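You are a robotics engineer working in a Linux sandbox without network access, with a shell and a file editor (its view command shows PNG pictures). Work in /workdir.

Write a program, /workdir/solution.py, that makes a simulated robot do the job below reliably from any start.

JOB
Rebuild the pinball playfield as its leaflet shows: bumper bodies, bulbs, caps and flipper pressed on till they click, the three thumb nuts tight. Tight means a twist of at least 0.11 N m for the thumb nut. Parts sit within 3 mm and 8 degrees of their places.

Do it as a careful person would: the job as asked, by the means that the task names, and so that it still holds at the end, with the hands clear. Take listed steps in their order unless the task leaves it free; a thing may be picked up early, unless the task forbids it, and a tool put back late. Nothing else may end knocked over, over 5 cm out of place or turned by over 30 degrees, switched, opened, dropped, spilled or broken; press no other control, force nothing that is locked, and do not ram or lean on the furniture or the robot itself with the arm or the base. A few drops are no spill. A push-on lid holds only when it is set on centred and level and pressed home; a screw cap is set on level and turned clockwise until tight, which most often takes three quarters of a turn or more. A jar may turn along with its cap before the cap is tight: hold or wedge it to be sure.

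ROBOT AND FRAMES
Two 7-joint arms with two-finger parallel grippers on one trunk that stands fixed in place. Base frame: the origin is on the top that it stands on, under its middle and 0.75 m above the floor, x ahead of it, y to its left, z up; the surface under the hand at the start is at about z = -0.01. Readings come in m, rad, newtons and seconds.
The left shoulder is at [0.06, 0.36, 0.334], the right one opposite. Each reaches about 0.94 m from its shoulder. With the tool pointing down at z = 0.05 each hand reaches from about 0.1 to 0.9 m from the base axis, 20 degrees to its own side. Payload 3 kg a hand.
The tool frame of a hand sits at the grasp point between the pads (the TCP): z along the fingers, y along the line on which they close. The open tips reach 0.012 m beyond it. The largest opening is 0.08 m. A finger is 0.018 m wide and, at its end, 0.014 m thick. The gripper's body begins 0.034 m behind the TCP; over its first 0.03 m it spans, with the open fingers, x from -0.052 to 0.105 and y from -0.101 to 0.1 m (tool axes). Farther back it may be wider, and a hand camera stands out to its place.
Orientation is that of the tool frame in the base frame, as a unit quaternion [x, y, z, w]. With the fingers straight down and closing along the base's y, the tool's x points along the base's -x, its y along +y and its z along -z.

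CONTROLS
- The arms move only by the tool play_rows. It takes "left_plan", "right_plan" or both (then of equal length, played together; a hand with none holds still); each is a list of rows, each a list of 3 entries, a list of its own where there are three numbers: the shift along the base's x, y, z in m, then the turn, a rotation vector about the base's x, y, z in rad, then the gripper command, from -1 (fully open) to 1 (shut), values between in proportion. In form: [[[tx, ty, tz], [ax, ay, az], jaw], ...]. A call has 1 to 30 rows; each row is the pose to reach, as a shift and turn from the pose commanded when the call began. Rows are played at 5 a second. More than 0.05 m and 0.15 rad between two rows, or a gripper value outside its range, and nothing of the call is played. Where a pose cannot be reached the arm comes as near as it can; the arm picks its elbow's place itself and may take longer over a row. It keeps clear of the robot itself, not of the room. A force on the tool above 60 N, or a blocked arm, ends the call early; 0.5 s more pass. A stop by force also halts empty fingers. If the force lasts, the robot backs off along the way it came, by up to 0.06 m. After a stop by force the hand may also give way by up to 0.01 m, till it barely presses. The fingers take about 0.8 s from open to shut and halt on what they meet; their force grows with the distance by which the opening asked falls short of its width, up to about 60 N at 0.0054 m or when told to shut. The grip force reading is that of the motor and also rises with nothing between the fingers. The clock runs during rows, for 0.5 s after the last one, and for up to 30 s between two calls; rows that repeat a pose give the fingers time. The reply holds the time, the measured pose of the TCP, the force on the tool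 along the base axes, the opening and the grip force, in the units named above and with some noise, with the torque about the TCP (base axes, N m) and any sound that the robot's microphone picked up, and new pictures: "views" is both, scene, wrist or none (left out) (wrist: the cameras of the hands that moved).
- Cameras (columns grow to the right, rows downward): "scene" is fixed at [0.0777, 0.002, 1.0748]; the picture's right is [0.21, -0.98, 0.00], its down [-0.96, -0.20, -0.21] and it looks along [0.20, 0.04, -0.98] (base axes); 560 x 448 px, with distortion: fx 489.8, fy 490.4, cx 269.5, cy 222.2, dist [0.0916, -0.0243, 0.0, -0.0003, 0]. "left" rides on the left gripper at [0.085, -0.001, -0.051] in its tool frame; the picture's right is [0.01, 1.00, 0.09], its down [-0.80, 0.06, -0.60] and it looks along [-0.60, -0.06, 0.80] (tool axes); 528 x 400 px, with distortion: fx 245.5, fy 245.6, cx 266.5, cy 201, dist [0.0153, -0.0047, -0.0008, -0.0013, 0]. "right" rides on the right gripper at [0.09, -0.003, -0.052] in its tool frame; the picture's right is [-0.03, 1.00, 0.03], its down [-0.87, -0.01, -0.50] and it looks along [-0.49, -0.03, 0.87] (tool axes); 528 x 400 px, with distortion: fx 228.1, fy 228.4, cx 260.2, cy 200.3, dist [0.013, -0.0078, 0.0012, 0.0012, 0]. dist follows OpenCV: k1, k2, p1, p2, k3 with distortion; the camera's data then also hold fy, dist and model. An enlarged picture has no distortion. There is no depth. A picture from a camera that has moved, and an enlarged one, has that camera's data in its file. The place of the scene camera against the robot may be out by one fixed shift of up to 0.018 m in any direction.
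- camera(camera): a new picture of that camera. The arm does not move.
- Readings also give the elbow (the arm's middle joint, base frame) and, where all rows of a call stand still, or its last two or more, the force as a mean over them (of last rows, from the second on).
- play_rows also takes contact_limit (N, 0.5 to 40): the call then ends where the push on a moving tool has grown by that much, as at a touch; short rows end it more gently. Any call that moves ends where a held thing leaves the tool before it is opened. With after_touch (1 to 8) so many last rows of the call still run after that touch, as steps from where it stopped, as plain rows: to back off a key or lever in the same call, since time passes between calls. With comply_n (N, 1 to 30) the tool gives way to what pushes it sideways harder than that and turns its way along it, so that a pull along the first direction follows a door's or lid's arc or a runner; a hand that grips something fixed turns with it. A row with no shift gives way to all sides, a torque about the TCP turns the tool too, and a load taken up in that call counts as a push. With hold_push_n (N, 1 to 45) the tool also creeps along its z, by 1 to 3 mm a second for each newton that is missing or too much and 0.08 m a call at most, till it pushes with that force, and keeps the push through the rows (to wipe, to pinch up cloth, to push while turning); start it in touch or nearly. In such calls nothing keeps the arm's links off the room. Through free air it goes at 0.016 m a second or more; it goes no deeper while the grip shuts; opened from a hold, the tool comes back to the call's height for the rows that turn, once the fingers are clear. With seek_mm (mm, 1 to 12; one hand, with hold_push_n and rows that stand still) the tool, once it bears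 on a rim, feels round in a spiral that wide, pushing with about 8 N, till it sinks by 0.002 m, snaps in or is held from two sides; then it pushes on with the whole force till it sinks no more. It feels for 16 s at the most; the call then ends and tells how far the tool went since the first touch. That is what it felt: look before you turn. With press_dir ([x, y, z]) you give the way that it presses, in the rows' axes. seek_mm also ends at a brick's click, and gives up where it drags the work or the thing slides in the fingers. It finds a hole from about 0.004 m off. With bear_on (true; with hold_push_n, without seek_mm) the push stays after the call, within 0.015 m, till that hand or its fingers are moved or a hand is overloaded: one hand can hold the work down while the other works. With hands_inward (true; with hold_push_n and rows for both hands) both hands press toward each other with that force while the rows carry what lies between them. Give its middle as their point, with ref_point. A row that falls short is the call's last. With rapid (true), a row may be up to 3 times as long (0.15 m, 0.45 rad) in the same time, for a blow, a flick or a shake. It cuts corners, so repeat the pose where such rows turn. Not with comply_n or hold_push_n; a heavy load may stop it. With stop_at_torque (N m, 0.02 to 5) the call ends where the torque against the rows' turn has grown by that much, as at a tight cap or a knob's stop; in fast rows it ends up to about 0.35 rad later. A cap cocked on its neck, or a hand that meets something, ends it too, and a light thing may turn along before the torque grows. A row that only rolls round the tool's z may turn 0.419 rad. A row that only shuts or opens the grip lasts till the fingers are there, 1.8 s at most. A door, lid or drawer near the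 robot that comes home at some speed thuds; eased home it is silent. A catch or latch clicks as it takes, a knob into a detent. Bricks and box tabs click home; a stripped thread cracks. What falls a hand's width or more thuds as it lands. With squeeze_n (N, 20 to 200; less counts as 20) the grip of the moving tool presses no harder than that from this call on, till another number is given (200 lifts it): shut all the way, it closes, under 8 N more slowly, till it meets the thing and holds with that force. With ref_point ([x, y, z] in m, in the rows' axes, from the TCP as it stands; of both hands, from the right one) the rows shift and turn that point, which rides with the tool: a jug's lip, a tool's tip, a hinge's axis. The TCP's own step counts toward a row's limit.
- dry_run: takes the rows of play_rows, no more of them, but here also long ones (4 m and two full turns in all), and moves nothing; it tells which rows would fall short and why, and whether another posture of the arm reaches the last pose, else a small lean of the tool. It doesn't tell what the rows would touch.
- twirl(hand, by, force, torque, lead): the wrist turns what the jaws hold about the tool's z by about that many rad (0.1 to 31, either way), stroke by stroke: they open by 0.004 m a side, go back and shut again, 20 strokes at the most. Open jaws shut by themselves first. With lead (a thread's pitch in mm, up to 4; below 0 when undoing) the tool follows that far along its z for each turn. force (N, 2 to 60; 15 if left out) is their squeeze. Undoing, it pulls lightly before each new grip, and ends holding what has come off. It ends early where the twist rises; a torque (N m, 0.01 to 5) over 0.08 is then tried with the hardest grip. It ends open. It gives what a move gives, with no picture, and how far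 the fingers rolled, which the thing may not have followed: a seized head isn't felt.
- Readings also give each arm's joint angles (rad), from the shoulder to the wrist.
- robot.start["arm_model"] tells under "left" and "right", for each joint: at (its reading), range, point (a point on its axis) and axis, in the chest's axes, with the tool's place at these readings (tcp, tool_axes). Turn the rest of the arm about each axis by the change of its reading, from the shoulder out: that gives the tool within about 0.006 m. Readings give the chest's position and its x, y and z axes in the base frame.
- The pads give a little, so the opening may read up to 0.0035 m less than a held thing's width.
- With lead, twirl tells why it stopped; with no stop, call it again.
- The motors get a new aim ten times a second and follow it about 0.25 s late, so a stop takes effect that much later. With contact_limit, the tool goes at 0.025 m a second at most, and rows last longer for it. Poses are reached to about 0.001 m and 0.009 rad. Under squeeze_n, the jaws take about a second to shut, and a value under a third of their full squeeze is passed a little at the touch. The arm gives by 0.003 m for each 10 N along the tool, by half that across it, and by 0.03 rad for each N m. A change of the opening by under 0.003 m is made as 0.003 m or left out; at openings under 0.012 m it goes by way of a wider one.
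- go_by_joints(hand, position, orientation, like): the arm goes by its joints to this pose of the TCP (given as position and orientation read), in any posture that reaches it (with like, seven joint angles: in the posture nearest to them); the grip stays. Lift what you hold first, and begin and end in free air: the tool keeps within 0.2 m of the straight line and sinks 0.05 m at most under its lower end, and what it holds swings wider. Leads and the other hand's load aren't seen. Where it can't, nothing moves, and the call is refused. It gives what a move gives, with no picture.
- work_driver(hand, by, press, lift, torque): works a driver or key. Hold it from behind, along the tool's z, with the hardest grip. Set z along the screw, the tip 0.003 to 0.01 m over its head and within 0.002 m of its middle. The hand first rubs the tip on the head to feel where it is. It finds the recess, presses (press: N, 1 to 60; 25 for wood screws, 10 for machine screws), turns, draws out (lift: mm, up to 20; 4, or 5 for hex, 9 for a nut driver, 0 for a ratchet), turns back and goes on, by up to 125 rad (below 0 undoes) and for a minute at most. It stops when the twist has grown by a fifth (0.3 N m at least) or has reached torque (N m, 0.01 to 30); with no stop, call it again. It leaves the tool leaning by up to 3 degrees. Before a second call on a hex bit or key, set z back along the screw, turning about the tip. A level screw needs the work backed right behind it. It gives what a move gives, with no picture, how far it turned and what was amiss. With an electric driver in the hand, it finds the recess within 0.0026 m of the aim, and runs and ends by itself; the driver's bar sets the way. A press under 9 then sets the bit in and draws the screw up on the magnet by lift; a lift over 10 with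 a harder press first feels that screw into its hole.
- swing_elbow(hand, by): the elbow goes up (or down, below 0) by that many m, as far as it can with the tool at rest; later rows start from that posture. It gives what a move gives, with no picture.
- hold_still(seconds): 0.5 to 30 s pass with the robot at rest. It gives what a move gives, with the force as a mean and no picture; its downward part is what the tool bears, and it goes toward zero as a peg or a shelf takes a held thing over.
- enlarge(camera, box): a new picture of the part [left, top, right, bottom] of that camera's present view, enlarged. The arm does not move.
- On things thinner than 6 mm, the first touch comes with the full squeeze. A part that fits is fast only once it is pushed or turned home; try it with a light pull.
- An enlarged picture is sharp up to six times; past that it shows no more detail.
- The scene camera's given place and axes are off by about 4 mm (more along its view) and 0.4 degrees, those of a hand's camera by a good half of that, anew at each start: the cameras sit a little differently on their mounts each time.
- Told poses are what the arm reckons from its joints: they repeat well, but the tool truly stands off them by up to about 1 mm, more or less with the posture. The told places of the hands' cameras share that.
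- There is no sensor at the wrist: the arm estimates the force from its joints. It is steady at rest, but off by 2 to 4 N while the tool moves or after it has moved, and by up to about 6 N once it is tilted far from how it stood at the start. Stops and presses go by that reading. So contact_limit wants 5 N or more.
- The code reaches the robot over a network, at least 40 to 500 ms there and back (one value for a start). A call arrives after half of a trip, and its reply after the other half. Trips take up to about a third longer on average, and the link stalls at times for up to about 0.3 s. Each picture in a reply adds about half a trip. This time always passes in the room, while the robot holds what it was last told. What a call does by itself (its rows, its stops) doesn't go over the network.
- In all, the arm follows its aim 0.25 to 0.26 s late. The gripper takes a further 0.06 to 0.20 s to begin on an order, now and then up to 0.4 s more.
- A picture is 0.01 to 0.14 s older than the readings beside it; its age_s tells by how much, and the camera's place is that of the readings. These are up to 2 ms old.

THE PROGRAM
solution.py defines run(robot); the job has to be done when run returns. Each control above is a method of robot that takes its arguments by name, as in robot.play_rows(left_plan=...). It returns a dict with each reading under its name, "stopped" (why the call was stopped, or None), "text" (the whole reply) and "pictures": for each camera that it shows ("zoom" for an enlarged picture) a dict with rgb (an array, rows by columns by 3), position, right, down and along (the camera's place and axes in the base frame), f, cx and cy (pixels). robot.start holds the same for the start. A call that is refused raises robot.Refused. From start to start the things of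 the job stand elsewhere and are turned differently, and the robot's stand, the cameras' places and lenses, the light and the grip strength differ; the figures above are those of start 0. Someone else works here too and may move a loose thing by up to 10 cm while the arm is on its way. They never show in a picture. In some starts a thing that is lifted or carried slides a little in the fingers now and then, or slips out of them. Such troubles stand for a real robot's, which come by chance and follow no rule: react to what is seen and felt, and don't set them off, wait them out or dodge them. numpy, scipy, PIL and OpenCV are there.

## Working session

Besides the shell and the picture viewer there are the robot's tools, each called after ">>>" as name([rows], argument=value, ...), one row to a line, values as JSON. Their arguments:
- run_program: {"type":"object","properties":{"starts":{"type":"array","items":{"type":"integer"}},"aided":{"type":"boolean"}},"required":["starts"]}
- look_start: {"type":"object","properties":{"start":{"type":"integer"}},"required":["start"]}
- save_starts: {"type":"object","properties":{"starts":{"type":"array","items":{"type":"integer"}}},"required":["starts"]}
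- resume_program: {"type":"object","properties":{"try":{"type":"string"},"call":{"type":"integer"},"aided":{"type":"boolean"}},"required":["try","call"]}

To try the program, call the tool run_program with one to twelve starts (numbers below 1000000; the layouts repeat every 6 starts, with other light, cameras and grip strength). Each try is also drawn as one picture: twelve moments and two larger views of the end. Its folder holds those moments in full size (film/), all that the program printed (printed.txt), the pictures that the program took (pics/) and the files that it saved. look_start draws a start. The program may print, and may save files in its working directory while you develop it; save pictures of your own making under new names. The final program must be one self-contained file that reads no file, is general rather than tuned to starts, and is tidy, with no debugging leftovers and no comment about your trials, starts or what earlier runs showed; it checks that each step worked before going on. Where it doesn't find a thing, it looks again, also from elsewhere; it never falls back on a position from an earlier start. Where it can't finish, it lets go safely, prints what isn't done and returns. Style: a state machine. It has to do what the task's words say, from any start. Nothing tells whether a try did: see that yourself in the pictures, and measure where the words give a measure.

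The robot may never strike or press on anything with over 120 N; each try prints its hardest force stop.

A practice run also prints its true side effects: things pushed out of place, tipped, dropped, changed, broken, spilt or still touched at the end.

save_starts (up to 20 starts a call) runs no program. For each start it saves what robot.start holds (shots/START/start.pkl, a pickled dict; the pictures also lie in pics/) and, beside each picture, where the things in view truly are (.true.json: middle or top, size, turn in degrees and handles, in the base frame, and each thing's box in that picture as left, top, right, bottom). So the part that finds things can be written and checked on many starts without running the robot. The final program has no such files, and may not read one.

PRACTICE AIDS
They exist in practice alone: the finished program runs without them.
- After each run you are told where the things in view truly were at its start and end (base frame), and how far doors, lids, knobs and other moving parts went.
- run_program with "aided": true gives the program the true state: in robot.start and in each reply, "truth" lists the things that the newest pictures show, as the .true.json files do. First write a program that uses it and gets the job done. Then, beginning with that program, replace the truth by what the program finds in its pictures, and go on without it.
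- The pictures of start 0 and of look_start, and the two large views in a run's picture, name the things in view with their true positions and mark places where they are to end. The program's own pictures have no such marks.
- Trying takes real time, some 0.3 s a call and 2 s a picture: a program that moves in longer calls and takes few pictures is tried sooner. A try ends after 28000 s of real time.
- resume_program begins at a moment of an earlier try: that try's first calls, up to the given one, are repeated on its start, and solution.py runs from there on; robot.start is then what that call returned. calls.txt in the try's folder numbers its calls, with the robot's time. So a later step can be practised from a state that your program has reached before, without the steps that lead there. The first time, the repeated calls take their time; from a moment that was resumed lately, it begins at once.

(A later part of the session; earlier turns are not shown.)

>>> run_program(starts=[65,66,67,68,69,70,71,72,73,74,75,76])

```text
start 65: the program ran to its end; ended at 1508 s after 730 calls; force stops 0; side effects: none; picture: runs/034_start65/film.png
truly, at the start (base frame, m): bumper skirt middle [0.339, 0.216, -0.002], turned -80.0 degrees; bumper ring middle [0.516, -0.202, 0.027], turned -94.0 degrees; bumper skirt middle [0.254, 0.333, -0.002], turned -112.0 degrees; bumper ring middle [0.509, -0.299, 0.027], turned -94.0 degrees; green post middle [0.202, 0.254, 0.004], turned 98.0 degrees; green post middle [0.176, 0.153, 0.004], turned 63.0 degrees; green post middle [0.231, 0.184, 0.004], turned 71.0 degrees; slingshot shield middle [0.302, -0.201, 0.002], turned -89.0 degrees; purple target middle [0.428, -0.293, 0.021], turned -94.0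 degrees; red bumper body middle [0.444, 0.23, 0.011], turned 75.0 degrees; white bulb middle [0.437, -0.17, 0.014], turned 86.0 degrees; red bumper cap middle [0.525, 0.203, 0.003], turned 94.0 degrees; blue bumper body middle [0.448, 0.316, 0.011], turned 78.0 degrees; white bulb middle [0.434, -0.218, 0.014], turned 86.0 degrees; blue bumper cap middle [0.535, 0.319, 0.003], turned 89.0 degrees; thumb nut middle [0.262, -0.079, -0.003], turned 59.0 degrees
truly, at the end (base frame, m): bumper skirt middle [0.436, 0.092, 0.041], turned -95.0 degrees; bumper ring middle [0.435, 0.092, 0.037], turned -94.0 degrees; bumper skirt middle [0.44, -0.007, 0.041], turned -95.0 degrees; bumper ring middle [0.439, -0.007, 0.037], turned -94.0 degrees; green post middle [0.303, -0.055, 0.047], turned 56.0 degrees; green post middle [0.39, -0.101, 0.047], turned 42.0 degrees; slingshot shield middle [0.346, -0.078, 0.063], turned -95.0 degrees; purple target middle [0.453, -0.093, 0.044], turned -95.0 degrees; red bumper body middle [0.436, 0.091, 0.069], turned 60.0 degrees; red bumper cap middle [0.436, 0.091, 0.096], turned 78.0 degrees; blue bumper body middle [0.44, -0.008, 0.069], turned 32.0 degrees; blue bumper cap middle [0.44, -0.008, 0.096], turned 42.0 degrees; thumb nut middle [0.303, -0.055, 0.072], turned 65.0 degrees; thumb nut middle [0.39, -0.101, 0.072], turned 109.0 degrees; thumb nut middle [0.321, -0.096, 0.072], turned 72.0 degrees; white flipper middle [0.32, 0.012, 0.046], turned -95.0 degrees
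[580] approach: the shield is not where it was
calls 730 t 1507.8 cpu 77

start 66: the program ran to its end; ended at 1371 s after 689 calls; force stops 0; side effects: none; picture: runs/034_start66/film.png
truly, at the start (base frame, m): bumper skirt middle [0.358, 0.244, -0.003], turned -80.0 degrees; bumper ring middle [0.52, -0.174, 0.023], turned -93.0 degrees; bumper skirt middle [0.3, 0.359, -0.003], turned -139.0 degrees; bumper ring middle [0.515, -0.26, 0.023], turned -93.0 degrees; green post middle [0.169, 0.181, 0.003], turned 95.0 degrees; green post middle [0.249, 0.134, 0.003], turned 88.0 degrees; green post middle [0.207, 0.061, 0.003], turned 57.0 degrees; slingshot shield middle [0.365, -0.18, 0.002], turned -93.0 degrees; purple target middle [0.444, -0.256, 0.017], turned -93.0 degrees; red bumper body middle [0.451, 0.198, 0.009], turned 68.0 degrees; white bulb middle [0.45, -0.146, 0.012], turned 87.0 degrees; red bumper cap middle [0.539, 0.195, 0.001], turned 77.0 degrees; blue bumper body middle [0.442, 0.298, 0.009], turned 66.0 degrees; white bulb middle [0.447, -0.189, 0.012], turned 87.0 degrees; blue bumper cap middle [0.632, 0.329, 0.001], turned 63.0 degrees; thumb nut middle [0.17, -0.008, -0.003], turned 115.0 degrees
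truly, at the end (base frame, m): bumper skirt middle [0.439, 0.115, 0.035], turned -94.0 degrees; bumper ring middle [0.44, 0.115, 0.032], turned -93.0 degrees; bumper skirt middle [0.444, 0.027, 0.035], turned -93.0 degrees; bumper ring middle [0.445, 0.027, 0.032], turned -93.0 degrees; green post middle [0.323, -0.018, 0.041], turned 64.0 degrees; green post middle [0.341, -0.055, 0.041], turned 77.0 degrees; green post middle [0.401, -0.057, 0.041], turned 22.0 degrees; slingshot shield middle [0.362, -0.038, 0.055], turned -93.0 degrees; red bumper body middle [0.439, 0.115, 0.061], turned 55.0 degrees; red bumper cap middle [0.439, 0.115, 0.085], turned 62.0 degrees; blue bumper body middle [0.444, 0.026, 0.061], turned 36.0 degrees; blue bumper cap middle [0.444, 0.026, 0.085], turned 19.0 degrees; thumb nut middle [0.34, -0.054, 0.063], turned 177.0 degrees; thumb nut middle [0.323, -0.018, 0.063], turned 155.0 degrees; thumb nut middle [0.401, -0.057, 0.063], turned 165.0 degrees; white flipper middle [0.336, 0.041, 0.04], turned -92.0 degrees
calls 689 t 1371.0 cpu 61

start 67: the program ran to its end; ended at 1489 s after 719 calls; force stops 0; side effects: none; picture: runs/034_start67/film.png
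truly, at the start (base frame, m): bumper skirt middle [0.349, 0.254, 0.0], turned -78.0 degrees; bumper ring middle [0.488, -0.178, 0.025], turned -94.0 degrees; bumper skirt middle [0.305, 0.342, 0.0], turned -111.0 degrees; bumper ring middle [0.483, -0.262, 0.025], turned -94.0 degrees; green post middle [0.232, 0.308, 0.006], turned 70.0 degrees; green post middle [0.207, 0.205, 0.006], turned 93.0 degrees; slingshot shield middle [0.313, -0.135, 0.002], turned -102.0 degrees; purple target middle [0.413, -0.257, 0.02], turned -94.0 degrees; red bumper body middle [0.427, 0.219, 0.012], turned 106.0 degrees; white bulb middle [0.42, -0.151, 0.015], turned 86.0 degrees; red bumper cap middle [0.517, 0.236, 0.004], turned 82.0 degrees; blue bumper body middle [0.434, 0.335, 0.012], turned 74.0 degrees; white bulb middle [0.417, -0.192, 0.015], turned 86.0 degrees; blue bumper cap middle [0.587, 0.342, 0.004], turned 87.0 degrees; thumb nut middle [0.246, -0.013, 0.0], turned 123.0 degrees; white flipper middle [0.337, -0.313, 0.004], turned -26.0 degrees
truly, at the end (base frame, m): bumper skirt middle [0.41, 0.11, 0.038], turned -93.0 degrees; bumper ring middle [0.41, 0.111, 0.035], turned -94.0 degrees; bumper skirt middle [0.415, 0.024, 0.038], turned -93.0 degrees; bumper ring middle [0.415, 0.024, 0.035], turned -94.0 degrees; green post middle [0.297, -0.018, 0.043], turned 20.0 degrees; green post middle [0.372, -0.058, 0.043], turned 92.0 degrees; slingshot shield middle [0.335, -0.038, 0.057], turned -94.0 degrees; purple target middle [0.427, -0.05, 0.041], turned -93.0 degrees; red bumper body middle [0.41, 0.11, 0.062], turned 104.0 degrees; red bumper cap middle [0.41, 0.11, 0.085], turned 50.0 degrees; blue bumper body middle [0.415, 0.024, 0.062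], turned 28.0 degrees; blue bumper cap middle [0.415, 0.024, 0.085], turned 43.0 degrees; thumb nut middle [0.296, -0.018, 0.065], turned 16.0 degrees; thumb nut middle [0.313, -0.054, 0.065], turned -106.0 degrees; thumb nut middle [0.372, -0.057, 0.065], turned -45.0 degrees; white flipper middle [0.31, 0.04, 0.042], turned -94.0 degrees
[86] approach: the skirt is not where it was
calls 719 t 1488.8 cpu 68

start 68: the program ran to its end; ended at 1402 s after 718 calls; force stops 2, the hardest at 91 N; side effects: none; picture: runs/034_start68/film.png
truly, at the start (base frame, m): bumper skirt middle [0.267, 0.253, 0.006], turned -59.0 degrees; bumper ring middle [0.534, -0.113, 0.034], turned -79.0 degrees; bumper skirt middle [0.187, 0.358, 0.006], turned -146.0 degrees; bumper ring middle [0.551, -0.206, 0.034], turned -79.0 degrees; green post middle [0.152, 0.215, 0.012], turned 69.0 degrees; green post middle [0.184, 0.076, 0.012], turned 74.0 degrees; green post middle [0.141, 0.116, 0.012], turned 96.0 degrees; slingshot shield middle [0.37, -0.163, 0.011], turned -76.0 degrees; purple target middle [0.474, -0.22, 0.028], turned -79.0 degrees; red bumper body middle [0.355, 0.27, 0.019], turned 117.0 degrees; white bulb middle [0.452, -0.102, 0.022], turned 101.0 degrees; red bumper cap middle [0.444, 0.298, 0.01], turned 95.0 degrees; blue bumper body middle [0.338, 0.378, 0.019], turned 91.0 degrees; white bulb middle [0.461, -0.148, 0.022], turned 101.0 degrees; blue bumper cap middle [0.442, 0.428, 0.01], turned 77.0 degrees; thumb nut middle [0.233, -0.085, 0.005], turned 126.0 degrees
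truly, at the end (base frame, m): bumper skirt middle [0.383, 0.149, 0.047], turned -79.0 degrees; bumper ring middle [0.383, 0.15, 0.044], turned -79.0 degrees; bumper skirt middle [0.411, 0.057, 0.047], turned 101.0 degrees; bumper ring middle [0.412, 0.057, 0.044], turned -79.0 degrees; green post middle [0.294, -0.021, 0.054], turned 55.0 degrees; slingshot shield middle [0.341, -0.033, 0.069], turned -79.0 degrees; purple target middle [0.445, -0.02, 0.051], turned -79.0 degrees; red bumper cap middle [0.383, 0.15, 0.101], turned 65.0 degrees; blue bumper cap middle [0.411, 0.057, 0.101], turned 19.0 degrees; thumb nut middle [0.322, -0.056, 0.078], turned 93.0 degrees; thumb nut middle [0.387, -0.043, 0.078], turned 77.0 degrees; thumb nut middle [0.294, -0.021, 0.078], turned 113.0 degrees; white flipper middle [0.293, 0.045, 0.053], turned -79.0 degrees; cream wheel middle [0.479, -0.535, 0.017], turned -67.0 degrees; thrust bearing middle [0.328, -0.536, 0.003], turned 101.0 degrees; black spacer middle [0.34, -0.6, 0.003], turned 101.0 degrees
calls 718 t 1402.1 cpu 74

start 69: the program ran to its end; ended at 1483 s after 712 calls; force stops 0; side effects: none; picture: runs/034_start69/film.png
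truly, at the start (base frame, m): bumper skirt middle [0.384, 0.201, -0.001], turned -78.0 degrees; bumper ring middle [0.498, -0.227, 0.025], turned -100.0 degrees; bumper skirt middle [0.333, 0.341, -0.001], turned -123.0 degrees; bumper ring middle [0.483, -0.315, 0.025], turned -100.0 degrees; green post middle [0.237, 0.167, 0.005], turned 103.0 degrees; green post middle [0.233, 0.077, 0.005], turned 89.0 degrees; green post middle [0.273, 0.134, 0.005], turned 56.0 degrees; slingshot shield middle [0.339, -0.216, 0.004], turned -100.0 degrees; purple target middle [0.41, -0.302, 0.02], turned -100.0 degrees; red bumper body middle [0.484, 0.203, 0.011], turned 90.0 degrees; white bulb middle [0.429, -0.191, 0.014], turned 80.0 degrees; red bumper cap middle [0.563, 0.157, 0.003], turned 78.0 degrees; blue bumper body middle [0.498, 0.27, 0.011], turned 84.0 degrees; white bulb middle [0.422, -0.235, 0.014], turned 80.0 degrees; blue bumper cap middle [0.602, 0.299, 0.003], turned 105.0 degrees; thumb nut middle [0.188, 0.005, -0.001], turned 90.0 degrees
truly, at the end (base frame, m): bumper skirt middle [0.449, 0.069, 0.038], turned -99.0 degrees; bumper ring middle [0.45, 0.069, 0.035], turned -100.0 degrees; bumper skirt middle [0.444, -0.021, 0.038], turned -100.0 degrees; bumper ring middle [0.444, -0.021, 0.035], turned -100.0 degrees; green post middle [0.391, -0.101, 0.044], turned 59.0 degrees; green post middle [0.315, -0.052, 0.044], turned 57.0 degrees; slingshot shield middle [0.353, -0.078, 0.059], turned -100.0 degrees; purple target middle [0.449, -0.1, 0.041], turned -99.0 degrees; red bumper body middle [0.449, 0.069, 0.064], turned 77.0 degrees; red bumper cap middle [0.449, 0.069, 0.089], turned 61.0 degrees; blue bumper body middle [0.444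, -0.021, 0.064], turned 54.0 degrees; blue bumper cap middle [0.444, -0.021, 0.089], turned 61.0 degrees; thumb nut middle [0.391, -0.102, 0.067], turned -88.0 degrees; thumb nut middle [0.315, -0.052, 0.067], turned -40.0 degrees; thumb nut middle [0.329, -0.091, 0.067], turned -94.0 degrees; white flipper middle [0.336, 0.007, 0.043], turned -100.0 degrees
calls 712 t 1482.7 cpu 65

start 70: the program ran to its end; ended at 1691 s after 674 calls; force stops 0; side effects: none; picture: runs/034_start70/film.png
truly, at the start (base frame, m): bumper skirt middle [0.331, 0.252, -0.002], turned -63.0 degrees; bumper ring middle [0.506, -0.158, 0.025], turned -91.0 degrees; bumper skirt middle [0.295, 0.397, -0.002], turned -126.0 degrees; bumper ring middle [0.504, -0.248, 0.025], turned -91.0 degrees; green post middle [0.235, 0.284, 0.004], turned 109.0 degrees; green post middle [0.219, 0.109, 0.004], turned 54.0 degrees; green post middle [0.146, 0.111, 0.004], turned 114.0 degrees; slingshot shield middle [0.344, -0.17, 0.003], turned -91.0 degrees; purple target middle [0.429, -0.246, 0.02], turned -91.0 degrees; red bumper body middle [0.415, 0.236, 0.011], turned 84.0 degrees; white bulb middle [0.432, -0.132, 0.014], turned 89.0 degrees; red bumper cap middle [0.491, 0.27, 0.003], turned 97.0 degrees; blue bumper body middle [0.43, 0.36, 0.011], turned 104.0 degrees; white bulb middle [0.431, -0.176, 0.014], turned 89.0 degrees; blue bumper cap middle [0.528, 0.384, 0.003], turned 108.0 degrees; thumb nut middle [0.198, -0.056, -0.002], turned 120.0 degrees
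truly, at the end (base frame, m): bumper skirt middle [0.415, 0.129, 0.038], turned -91.0 degrees; bumper ring middle [0.416, 0.129, 0.035], turned -91.0 degrees; bumper skirt middle [0.423, 0.037, 0.038], turned 88.0 degrees; bumper ring middle [0.423, 0.038, 0.035], turned -91.0 degrees; green post middle [0.298, -0.013, 0.044], turned 65.0 degrees; green post middle [0.317, -0.05, 0.044], turned 37.0 degrees; green post middle [0.381, -0.052, 0.044], turned 80.0 degrees; slingshot shield middle [0.339, -0.033, 0.059], turned -92.0 degrees; purple target middle [0.439, -0.041, 0.041], turned -91.0 degrees; red bumper body middle [0.415, 0.129, 0.065], turned 81.0 degrees; red bumper cap middle [0.415, 0.129, 0.09], turned 68.0 degrees; blue bumper body middle [0.423, 0.037, 0.065], turned 60.0 degrees; blue bumper cap middle [0.423, 0.037, 0.09], turned 63.0 degrees; thumb nut middle [0.317, -0.05, 0.068], turned -173.0 degrees; thumb nut middle [0.298, -0.013, 0.068], turned 123.0 degrees; thumb nut middle [0.381, -0.052, 0.068], turned 157.0 degrees
calls 674 t 1690.8 cpu 62

start 71: the program ran to its end; ended at 1459 s after 736 calls; force stops 0; side effects: none; picture: runs/034_start71/film.png
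truly, at the start (base frame, m): bumper skirt middle [0.339, 0.216, -0.002], turned -80.0 degrees; bumper ring middle [0.516, -0.202, 0.027], turned -94.0 degrees; bumper skirt middle [0.254, 0.333, -0.002], turned -112.0 degrees; bumper ring middle [0.509, -0.299, 0.027], turned -94.0 degrees; green post middle [0.202, 0.254, 0.004], turned 98.0 degrees; green post middle [0.176, 0.153, 0.004], turned 63.0 degrees; green post middle [0.231, 0.184, 0.004], turned 71.0 degrees; slingshot shield middle [0.302, -0.201, 0.002], turned -89.0 degrees; purple target middle [0.428, -0.293, 0.021], turned -94.0 degrees; red bumper body middle [0.444, 0.23, 0.011], turned 75.0 degrees; white bulb middle [0.437, -0.17, 0.014], turned 86.0 degrees; red bumper cap middle [0.525, 0.203, 0.003], turned 94.0 degrees; blue bumper body middle [0.448, 0.316, 0.011], turned 78.0 degrees; white bulb middle [0.434, -0.218, 0.014], turned 86.0 degrees; blue bumper cap middle [0.535, 0.319, 0.003], turned 89.0 degrees; thumb nut middle [0.262, -0.079, -0.003], turned 59.0 degrees
truly, at the end (base frame, m): bumper skirt middle [0.436, 0.092, 0.041], turned -94.0 degrees; bumper ring middle [0.436, 0.092, 0.037], turned -94.0 degrees; bumper skirt middle [0.44, -0.008, 0.041], turned -94.0 degrees; bumper ring middle [0.44, -0.008, 0.037], turned -94.0 degrees; green post middle [0.303, -0.055, 0.047], turned 97.0 degrees; green post middle [0.39, -0.101, 0.047], turned 37.0 degrees; slingshot shield middle [0.346, -0.079, 0.063], turned -94.0 degrees; purple target middle [0.453, -0.092, 0.044], turned -94.0 degrees; red bumper body middle [0.436, 0.091, 0.069], turned 60.0 degrees; red bumper cap middle [0.436, 0.091, 0.096], turned 78.0 degrees; blue bumper body middle [0.44, -0.008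, 0.069], turned 31.0 degrees; blue bumper cap middle [0.44, -0.008, 0.096], turned 43.0 degrees; thumb nut middle [0.303, -0.055, 0.072], turned 63.0 degrees; thumb nut middle [0.39, -0.101, 0.072], turned 94.0 degrees; thumb nut middle [0.321, -0.096, 0.072], turned 84.0 degrees; white flipper middle [0.319, 0.011, 0.046], turned -94.0 degrees
calls 736 t 1459.0 cpu 74

start 72: the program ran to its end; ended at 1611 s after 719 calls; force stops 1, the hardest at 60 N; side effects: none; picture: runs/034_start72/film.png
truly, at the start (base frame, m): bumper skirt middle [0.358, 0.244, -0.003], turned -80.0 degrees; bumper ring middle [0.52, -0.174, 0.023], turned -93.0 degrees; bumper skirt middle [0.3, 0.359, -0.003], turned -139.0 degrees; bumper ring middle [0.515, -0.26, 0.023], turned -93.0 degrees; green post middle [0.169, 0.181, 0.003], turned 95.0 degrees; green post middle [0.249, 0.134, 0.003], turned 88.0 degrees; green post middle [0.207, 0.061, 0.003], turned 57.0 degrees; slingshot shield middle [0.365, -0.18, 0.002], turned -93.0 degrees; purple target middle [0.444, -0.256, 0.017], turned -93.0 degrees; red bumper body middle [0.451, 0.198, 0.009], turned 68.0 degrees; white bulb middle [0.45, -0.146, 0.012], turned 87.0 degrees; red bumper cap middle [0.54, 0.195, 0.001], turned 77.0 degrees; blue bumper body middle [0.442, 0.298, 0.009], turned 66.0 degrees; white bulb middle [0.447, -0.189, 0.012], turned 87.0 degrees; blue bumper cap middle [0.633, 0.329, 0.001], turned 63.0 degrees; thumb nut middle [0.17, -0.008, -0.003], turned 115.0 degrees
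truly, at the end (base frame, m): bumper skirt middle [0.439, 0.115, 0.035], turned -94.0 degrees; bumper ring middle [0.439, 0.114, 0.032], turned -93.0 degrees; bumper skirt middle [0.444, 0.026, 0.035], turned -93.0 degrees; bumper ring middle [0.444, 0.026, 0.032], turned -93.0 degrees; green post middle [0.401, -0.058, 0.041], turned 56.0 degrees; green post middle [0.323, -0.017, 0.041], turned 34.0 degrees; slingshot shield middle [0.362, -0.038, 0.055], turned -93.0 degrees; purple target middle [0.457, -0.049, 0.038], turned -92.0 degrees; red bumper body middle [0.439, 0.115, 0.061], turned 55.0 degrees; red bumper cap middle [0.439, 0.115, 0.085], turned 63.0 degrees; blue bumper body middle [0.444, 0.026, 0.061], turned 36.0 degrees; blue bumper cap middle [0.444, 0.026, 0.085], turned 18.0 degrees; thumb nut middle [0.34, -0.054, 0.063], turned 168.0 degrees; thumb nut middle [0.323, -0.018, 0.063], turned -159.0 degrees; thumb nut middle [0.401, -0.058, 0.063], turned 165.0 degrees; white flipper middle [0.337, 0.041, 0.04], turned -93.0 degrees
[343] press: the bulb did not click
[506] approach: the post is not where it was
calls 719 t 1610.5 cpu 66

start 73: the program ran to its end; ended at 1703 s after 756 calls; force stops 0; side effects: none; picture: runs/034_start73/film.png
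truly, at the start (base frame, m): bumper skirt middle [0.349, 0.254, 0.0], turned -78.0 degrees; bumper ring middle [0.488, -0.178, 0.025], turned -93.0 degrees; bumper skirt middle [0.305, 0.343, 0.0], turned -111.0 degrees; bumper ring middle [0.483, -0.261, 0.025], turned -93.0 degrees; green post middle [0.232, 0.308, 0.006], turned 70.0 degrees; green post middle [0.207, 0.205, 0.006], turned 93.0 degrees; green post middle [0.145, 0.066, 0.006], turned 121.0 degrees; slingshot shield middle [0.313, -0.135, 0.002], turned -102.0 degrees; purple target middle [0.414, -0.257, 0.02], turned -93.0 degrees; red bumper body middle [0.427, 0.22, 0.012], turned 106.0 degrees; white bulb middle [0.42, -0.15, 0.015], turned 87.0 degrees; red bumper cap middle [0.517, 0.236, 0.004], turned 82.0 degrees; blue bumper body middle [0.434, 0.335, 0.012], turned 74.0 degrees; white bulb middle [0.417, -0.192, 0.015], turned 87.0 degrees; blue bumper cap middle [0.587, 0.342, 0.004], turned 87.0 degrees; thumb nut middle [0.246, -0.013, 0.0], turned 123.0 degrees
truly, at the end (base frame, m): bumper skirt middle [0.41, 0.111, 0.038], turned -93.0 degrees; bumper ring middle [0.411, 0.111, 0.035], turned -93.0 degrees; bumper skirt middle [0.415, 0.025, 0.038], turned -93.0 degrees; bumper ring middle [0.414, 0.025, 0.035], turned -93.0 degrees; green post middle [0.297, -0.018, 0.043], turned 27.0 degrees; green post middle [0.313, -0.053, 0.043], turned 65.0 degrees; green post middle [0.372, -0.057, 0.043], turned 78.0 degrees; slingshot shield middle [0.335, -0.038, 0.057], turned -94.0 degrees; red bumper body middle [0.41, 0.11, 0.062], turned 104.0 degrees; red bumper cap middle [0.41, 0.11, 0.085], turned 53.0 degrees; blue bumper body middle [0.415, 0.024, 0.062], turned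 28.0 degrees; blue bumper cap middle [0.415, 0.024, 0.085], turned 42.0 degrees; thumb nut middle [0.296, -0.018, 0.065], turned -64.0 degrees; thumb nut middle [0.313, -0.054, 0.065], turned -86.0 degrees; thumb nut middle [0.372, -0.057, 0.065], turned -54.0 degrees; white flipper middle [0.31, 0.04, 0.042], turned -93.0 degrees
[454] approach: the flipper is not where it was
calls 756 t 1702.4 cpu 68

start 74: the program ran to its end; ended at 1478 s after 719 calls; force stops 0; side effects: none; picture: runs/034_start74/film.png
truly, at the start (base frame, m): bumper skirt middle [0.267, 0.253, 0.006], turned -59.0 degrees; bumper ring middle [0.534, -0.113, 0.034], turned -79.0 degrees; bumper skirt middle [0.187, 0.358, 0.006], turned -146.0 degrees; bumper ring middle [0.551, -0.206, 0.034], turned -79.0 degrees; green post middle [0.152, 0.215, 0.012], turned 69.0 degrees; green post middle [0.184, 0.076, 0.012], turned 74.0 degrees; green post middle [0.141, 0.116, 0.012], turned 96.0 degrees; slingshot shield middle [0.37, -0.163, 0.011], turned -76.0 degrees; purple target middle [0.474, -0.22, 0.028], turned -79.0 degrees; red bumper body middle [0.355, 0.27, 0.019], turned 117.0 degrees; white bulb middle [0.452, -0.102, 0.022], turned 101.0 degrees; red bumper cap middle [0.444, 0.298, 0.01], turned 95.0 degrees; blue bumper body middle [0.338, 0.378, 0.019], turned 91.0 degrees; white bulb middle [0.461, -0.148, 0.022], turned 101.0 degrees; blue bumper cap middle [0.442, 0.428, 0.01], turned 77.0 degrees; thumb nut middle [0.233, -0.085, 0.005], turned 126.0 degrees
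truly, at the end (base frame, m): bumper skirt middle [0.383, 0.15, 0.047], turned -79.0 degrees; bumper ring middle [0.382, 0.15, 0.044], turned -79.0 degrees; bumper skirt middle [0.411, 0.057, 0.047], turned 100.0 degrees; bumper ring middle [0.411, 0.057, 0.044], turned -79.0 degrees; green post middle [0.294, -0.021, 0.054], turned 55.0 degrees; slingshot shield middle [0.34, -0.032, 0.069], turned -79.0 degrees; purple target middle [0.445, -0.02, 0.051], turned -79.0 degrees; red bumper body middle [0.383, 0.15, 0.075], turned 102.0 degrees; red bumper cap middle [0.383, 0.15, 0.101], turned 62.0 degrees; blue bumper body middle [0.411, 0.057, 0.075], turned 76.0 degrees; blue bumper cap middle [0.411, 0.057, 0.101], turned 31.0 degrees; thumb nut middle [0.322, -0.056, 0.078], turned 87.0 degrees; thumb nut middle [0.387, -0.043, 0.078], turned 86.0 degrees; thumb nut middle [0.294, -0.021, 0.078], turned 114.0 degrees; white flipper middle [0.293, 0.045, 0.053], turned -78.0 degrees; cream wheel middle [0.479, -0.535, 0.017], turned -67.0 degrees
calls 719 t 1478.4 cpu 75

start 75: the program ran to its end; ended at 1444 s after 722 calls; force stops 1, the hardest at 60 N; side effects: none; picture: runs/034_start75/film.png
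truly, at the start (base frame, m): bumper skirt middle [0.384, 0.201, -0.001], turned -78.0 degrees; bumper ring middle [0.498, -0.227, 0.025], turned -100.0 degrees; bumper skirt middle [0.333, 0.341, -0.001], turned -123.0 degrees; bumper ring middle [0.483, -0.315, 0.025], turned -100.0 degrees; green post middle [0.237, 0.167, 0.005], turned 103.0 degrees; green post middle [0.233, 0.077, 0.005], turned 89.0 degrees; green post middle [0.273, 0.134, 0.005], turned 56.0 degrees; slingshot shield middle [0.339, -0.216, 0.004], turned -100.0 degrees; purple target middle [0.41, -0.302, 0.02], turned -100.0 degrees; red bumper body middle [0.484, 0.203, 0.011], turned 90.0 degrees; white bulb middle [0.429, -0.191, 0.014], turned 80.0 degrees; red bumper cap middle [0.563, 0.157, 0.003], turned 78.0 degrees; blue bumper body middle [0.498, 0.27, 0.011], turned 84.0 degrees; white bulb middle [0.422, -0.235, 0.014], turned 80.0 degrees; blue bumper cap middle [0.602, 0.299, 0.003], turned 105.0 degrees; thumb nut middle [0.188, 0.005, -0.001], turned 90.0 degrees
truly, at the end (base frame, m): bumper skirt middle [0.449, 0.069, 0.038], turned -100.0 degrees; bumper ring middle [0.449, 0.069, 0.035], turned -100.0 degrees; bumper skirt middle [0.444, -0.021, 0.038], turned -100.0 degrees; bumper ring middle [0.444, -0.021, 0.035], turned -100.0 degrees; green post middle [0.39, -0.101, 0.044], turned 58.0 degrees; green post middle [0.316, -0.053, 0.044], turned 53.0 degrees; slingshot shield middle [0.352, -0.078, 0.059], turned -100.0 degrees; red bumper body middle [0.449, 0.069, 0.064], turned 90.0 degrees; red bumper cap middle [0.449, 0.069, 0.089], turned 65.0 degrees; blue bumper body middle [0.444, -0.021, 0.064], turned 54.0 degrees; blue bumper cap middle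 [0.444, -0.021, 0.089], turned 62.0 degrees; thumb nut middle [0.391, -0.102, 0.067], turned -86.0 degrees; thumb nut middle [0.315, -0.052, 0.067], turned -70.0 degrees; thumb nut middle [0.329, -0.091, 0.067], turned -95.0 degrees; white flipper middle [0.336, 0.007, 0.043], turned -99.0 degrees; cream wheel middle [0.306, -0.602, 0.01], turned -88.0 degrees
calls 722 t 1443.7 cpu 64

start 76: the program ran to its end; ended at 1348 s after 666 calls; force stops 0; side effects: none; picture: runs/034_start76/film.png
truly, at the start (base frame, m): bumper skirt middle [0.331, 0.252, -0.002], turned -63.0 degrees; bumper ring middle [0.506, -0.158, 0.025], turned -91.0 degrees; bumper skirt middle [0.295, 0.397, -0.002], turned -126.0 degrees; bumper ring middle [0.504, -0.248, 0.025], turned -91.0 degrees; green post middle [0.235, 0.284, 0.004], turned 109.0 degrees; green post middle [0.219, 0.109, 0.004], turned 54.0 degrees; green post middle [0.146, 0.111, 0.004], turned 114.0 degrees; slingshot shield middle [0.344, -0.17, 0.003], turned -91.0 degrees; purple target middle [0.429, -0.246, 0.02], turned -91.0 degrees; red bumper body middle [0.415, 0.236, 0.011], turned 84.0 degrees; white bulb middle [0.432, -0.132, 0.014], turned 89.0 degrees; red bumper cap middle [0.491, 0.27, 0.003], turned 97.0 degrees; blue bumper body middle [0.43, 0.36, 0.011], turned 104.0 degrees; white bulb middle [0.431, -0.176, 0.014], turned 89.0 degrees; blue bumper cap middle [0.528, 0.384, 0.003], turned 108.0 degrees; thumb nut middle [0.198, -0.056, -0.002], turned 120.0 degrees
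truly, at the end (base frame, m): bumper skirt middle [0.415, 0.129, 0.038], turned -92.0 degrees; bumper ring middle [0.415, 0.129, 0.035], turned -91.0 degrees; bumper skirt middle [0.422, 0.037, 0.038], turned 88.0 degrees; bumper ring middle [0.423, 0.037, 0.035], turned -92.0 degrees; green post middle [0.297, -0.013, 0.044], turned 63.0 degrees; green post middle [0.317, -0.051, 0.044], turned 36.0 degrees; slingshot shield middle [0.338, -0.032, 0.059], turned -91.0 degrees; purple target middle [0.439, -0.041, 0.041], turned -91.0 degrees; red bumper body middle [0.415, 0.129, 0.065], turned 82.0 degrees; red bumper cap middle [0.415, 0.129, 0.09], turned 68.0 degrees; blue bumper body middle [0.423, 0.037, 0.065], turned 59.0 degrees; blue bumper cap middle [0.423, 0.037, 0.091], turned 56.0 degrees; thumb nut middle [0.317, -0.05, 0.068], turned 176.0 degrees; thumb nut middle [0.298, -0.013, 0.068], turned 112.0 degrees; thumb nut middle [0.381, -0.052, 0.068], turned 151.0 degrees; white flipper middle [0.31, 0.049, 0.043], turned -91.0 degrees
calls 666 t 1348.4 cpu 61
```

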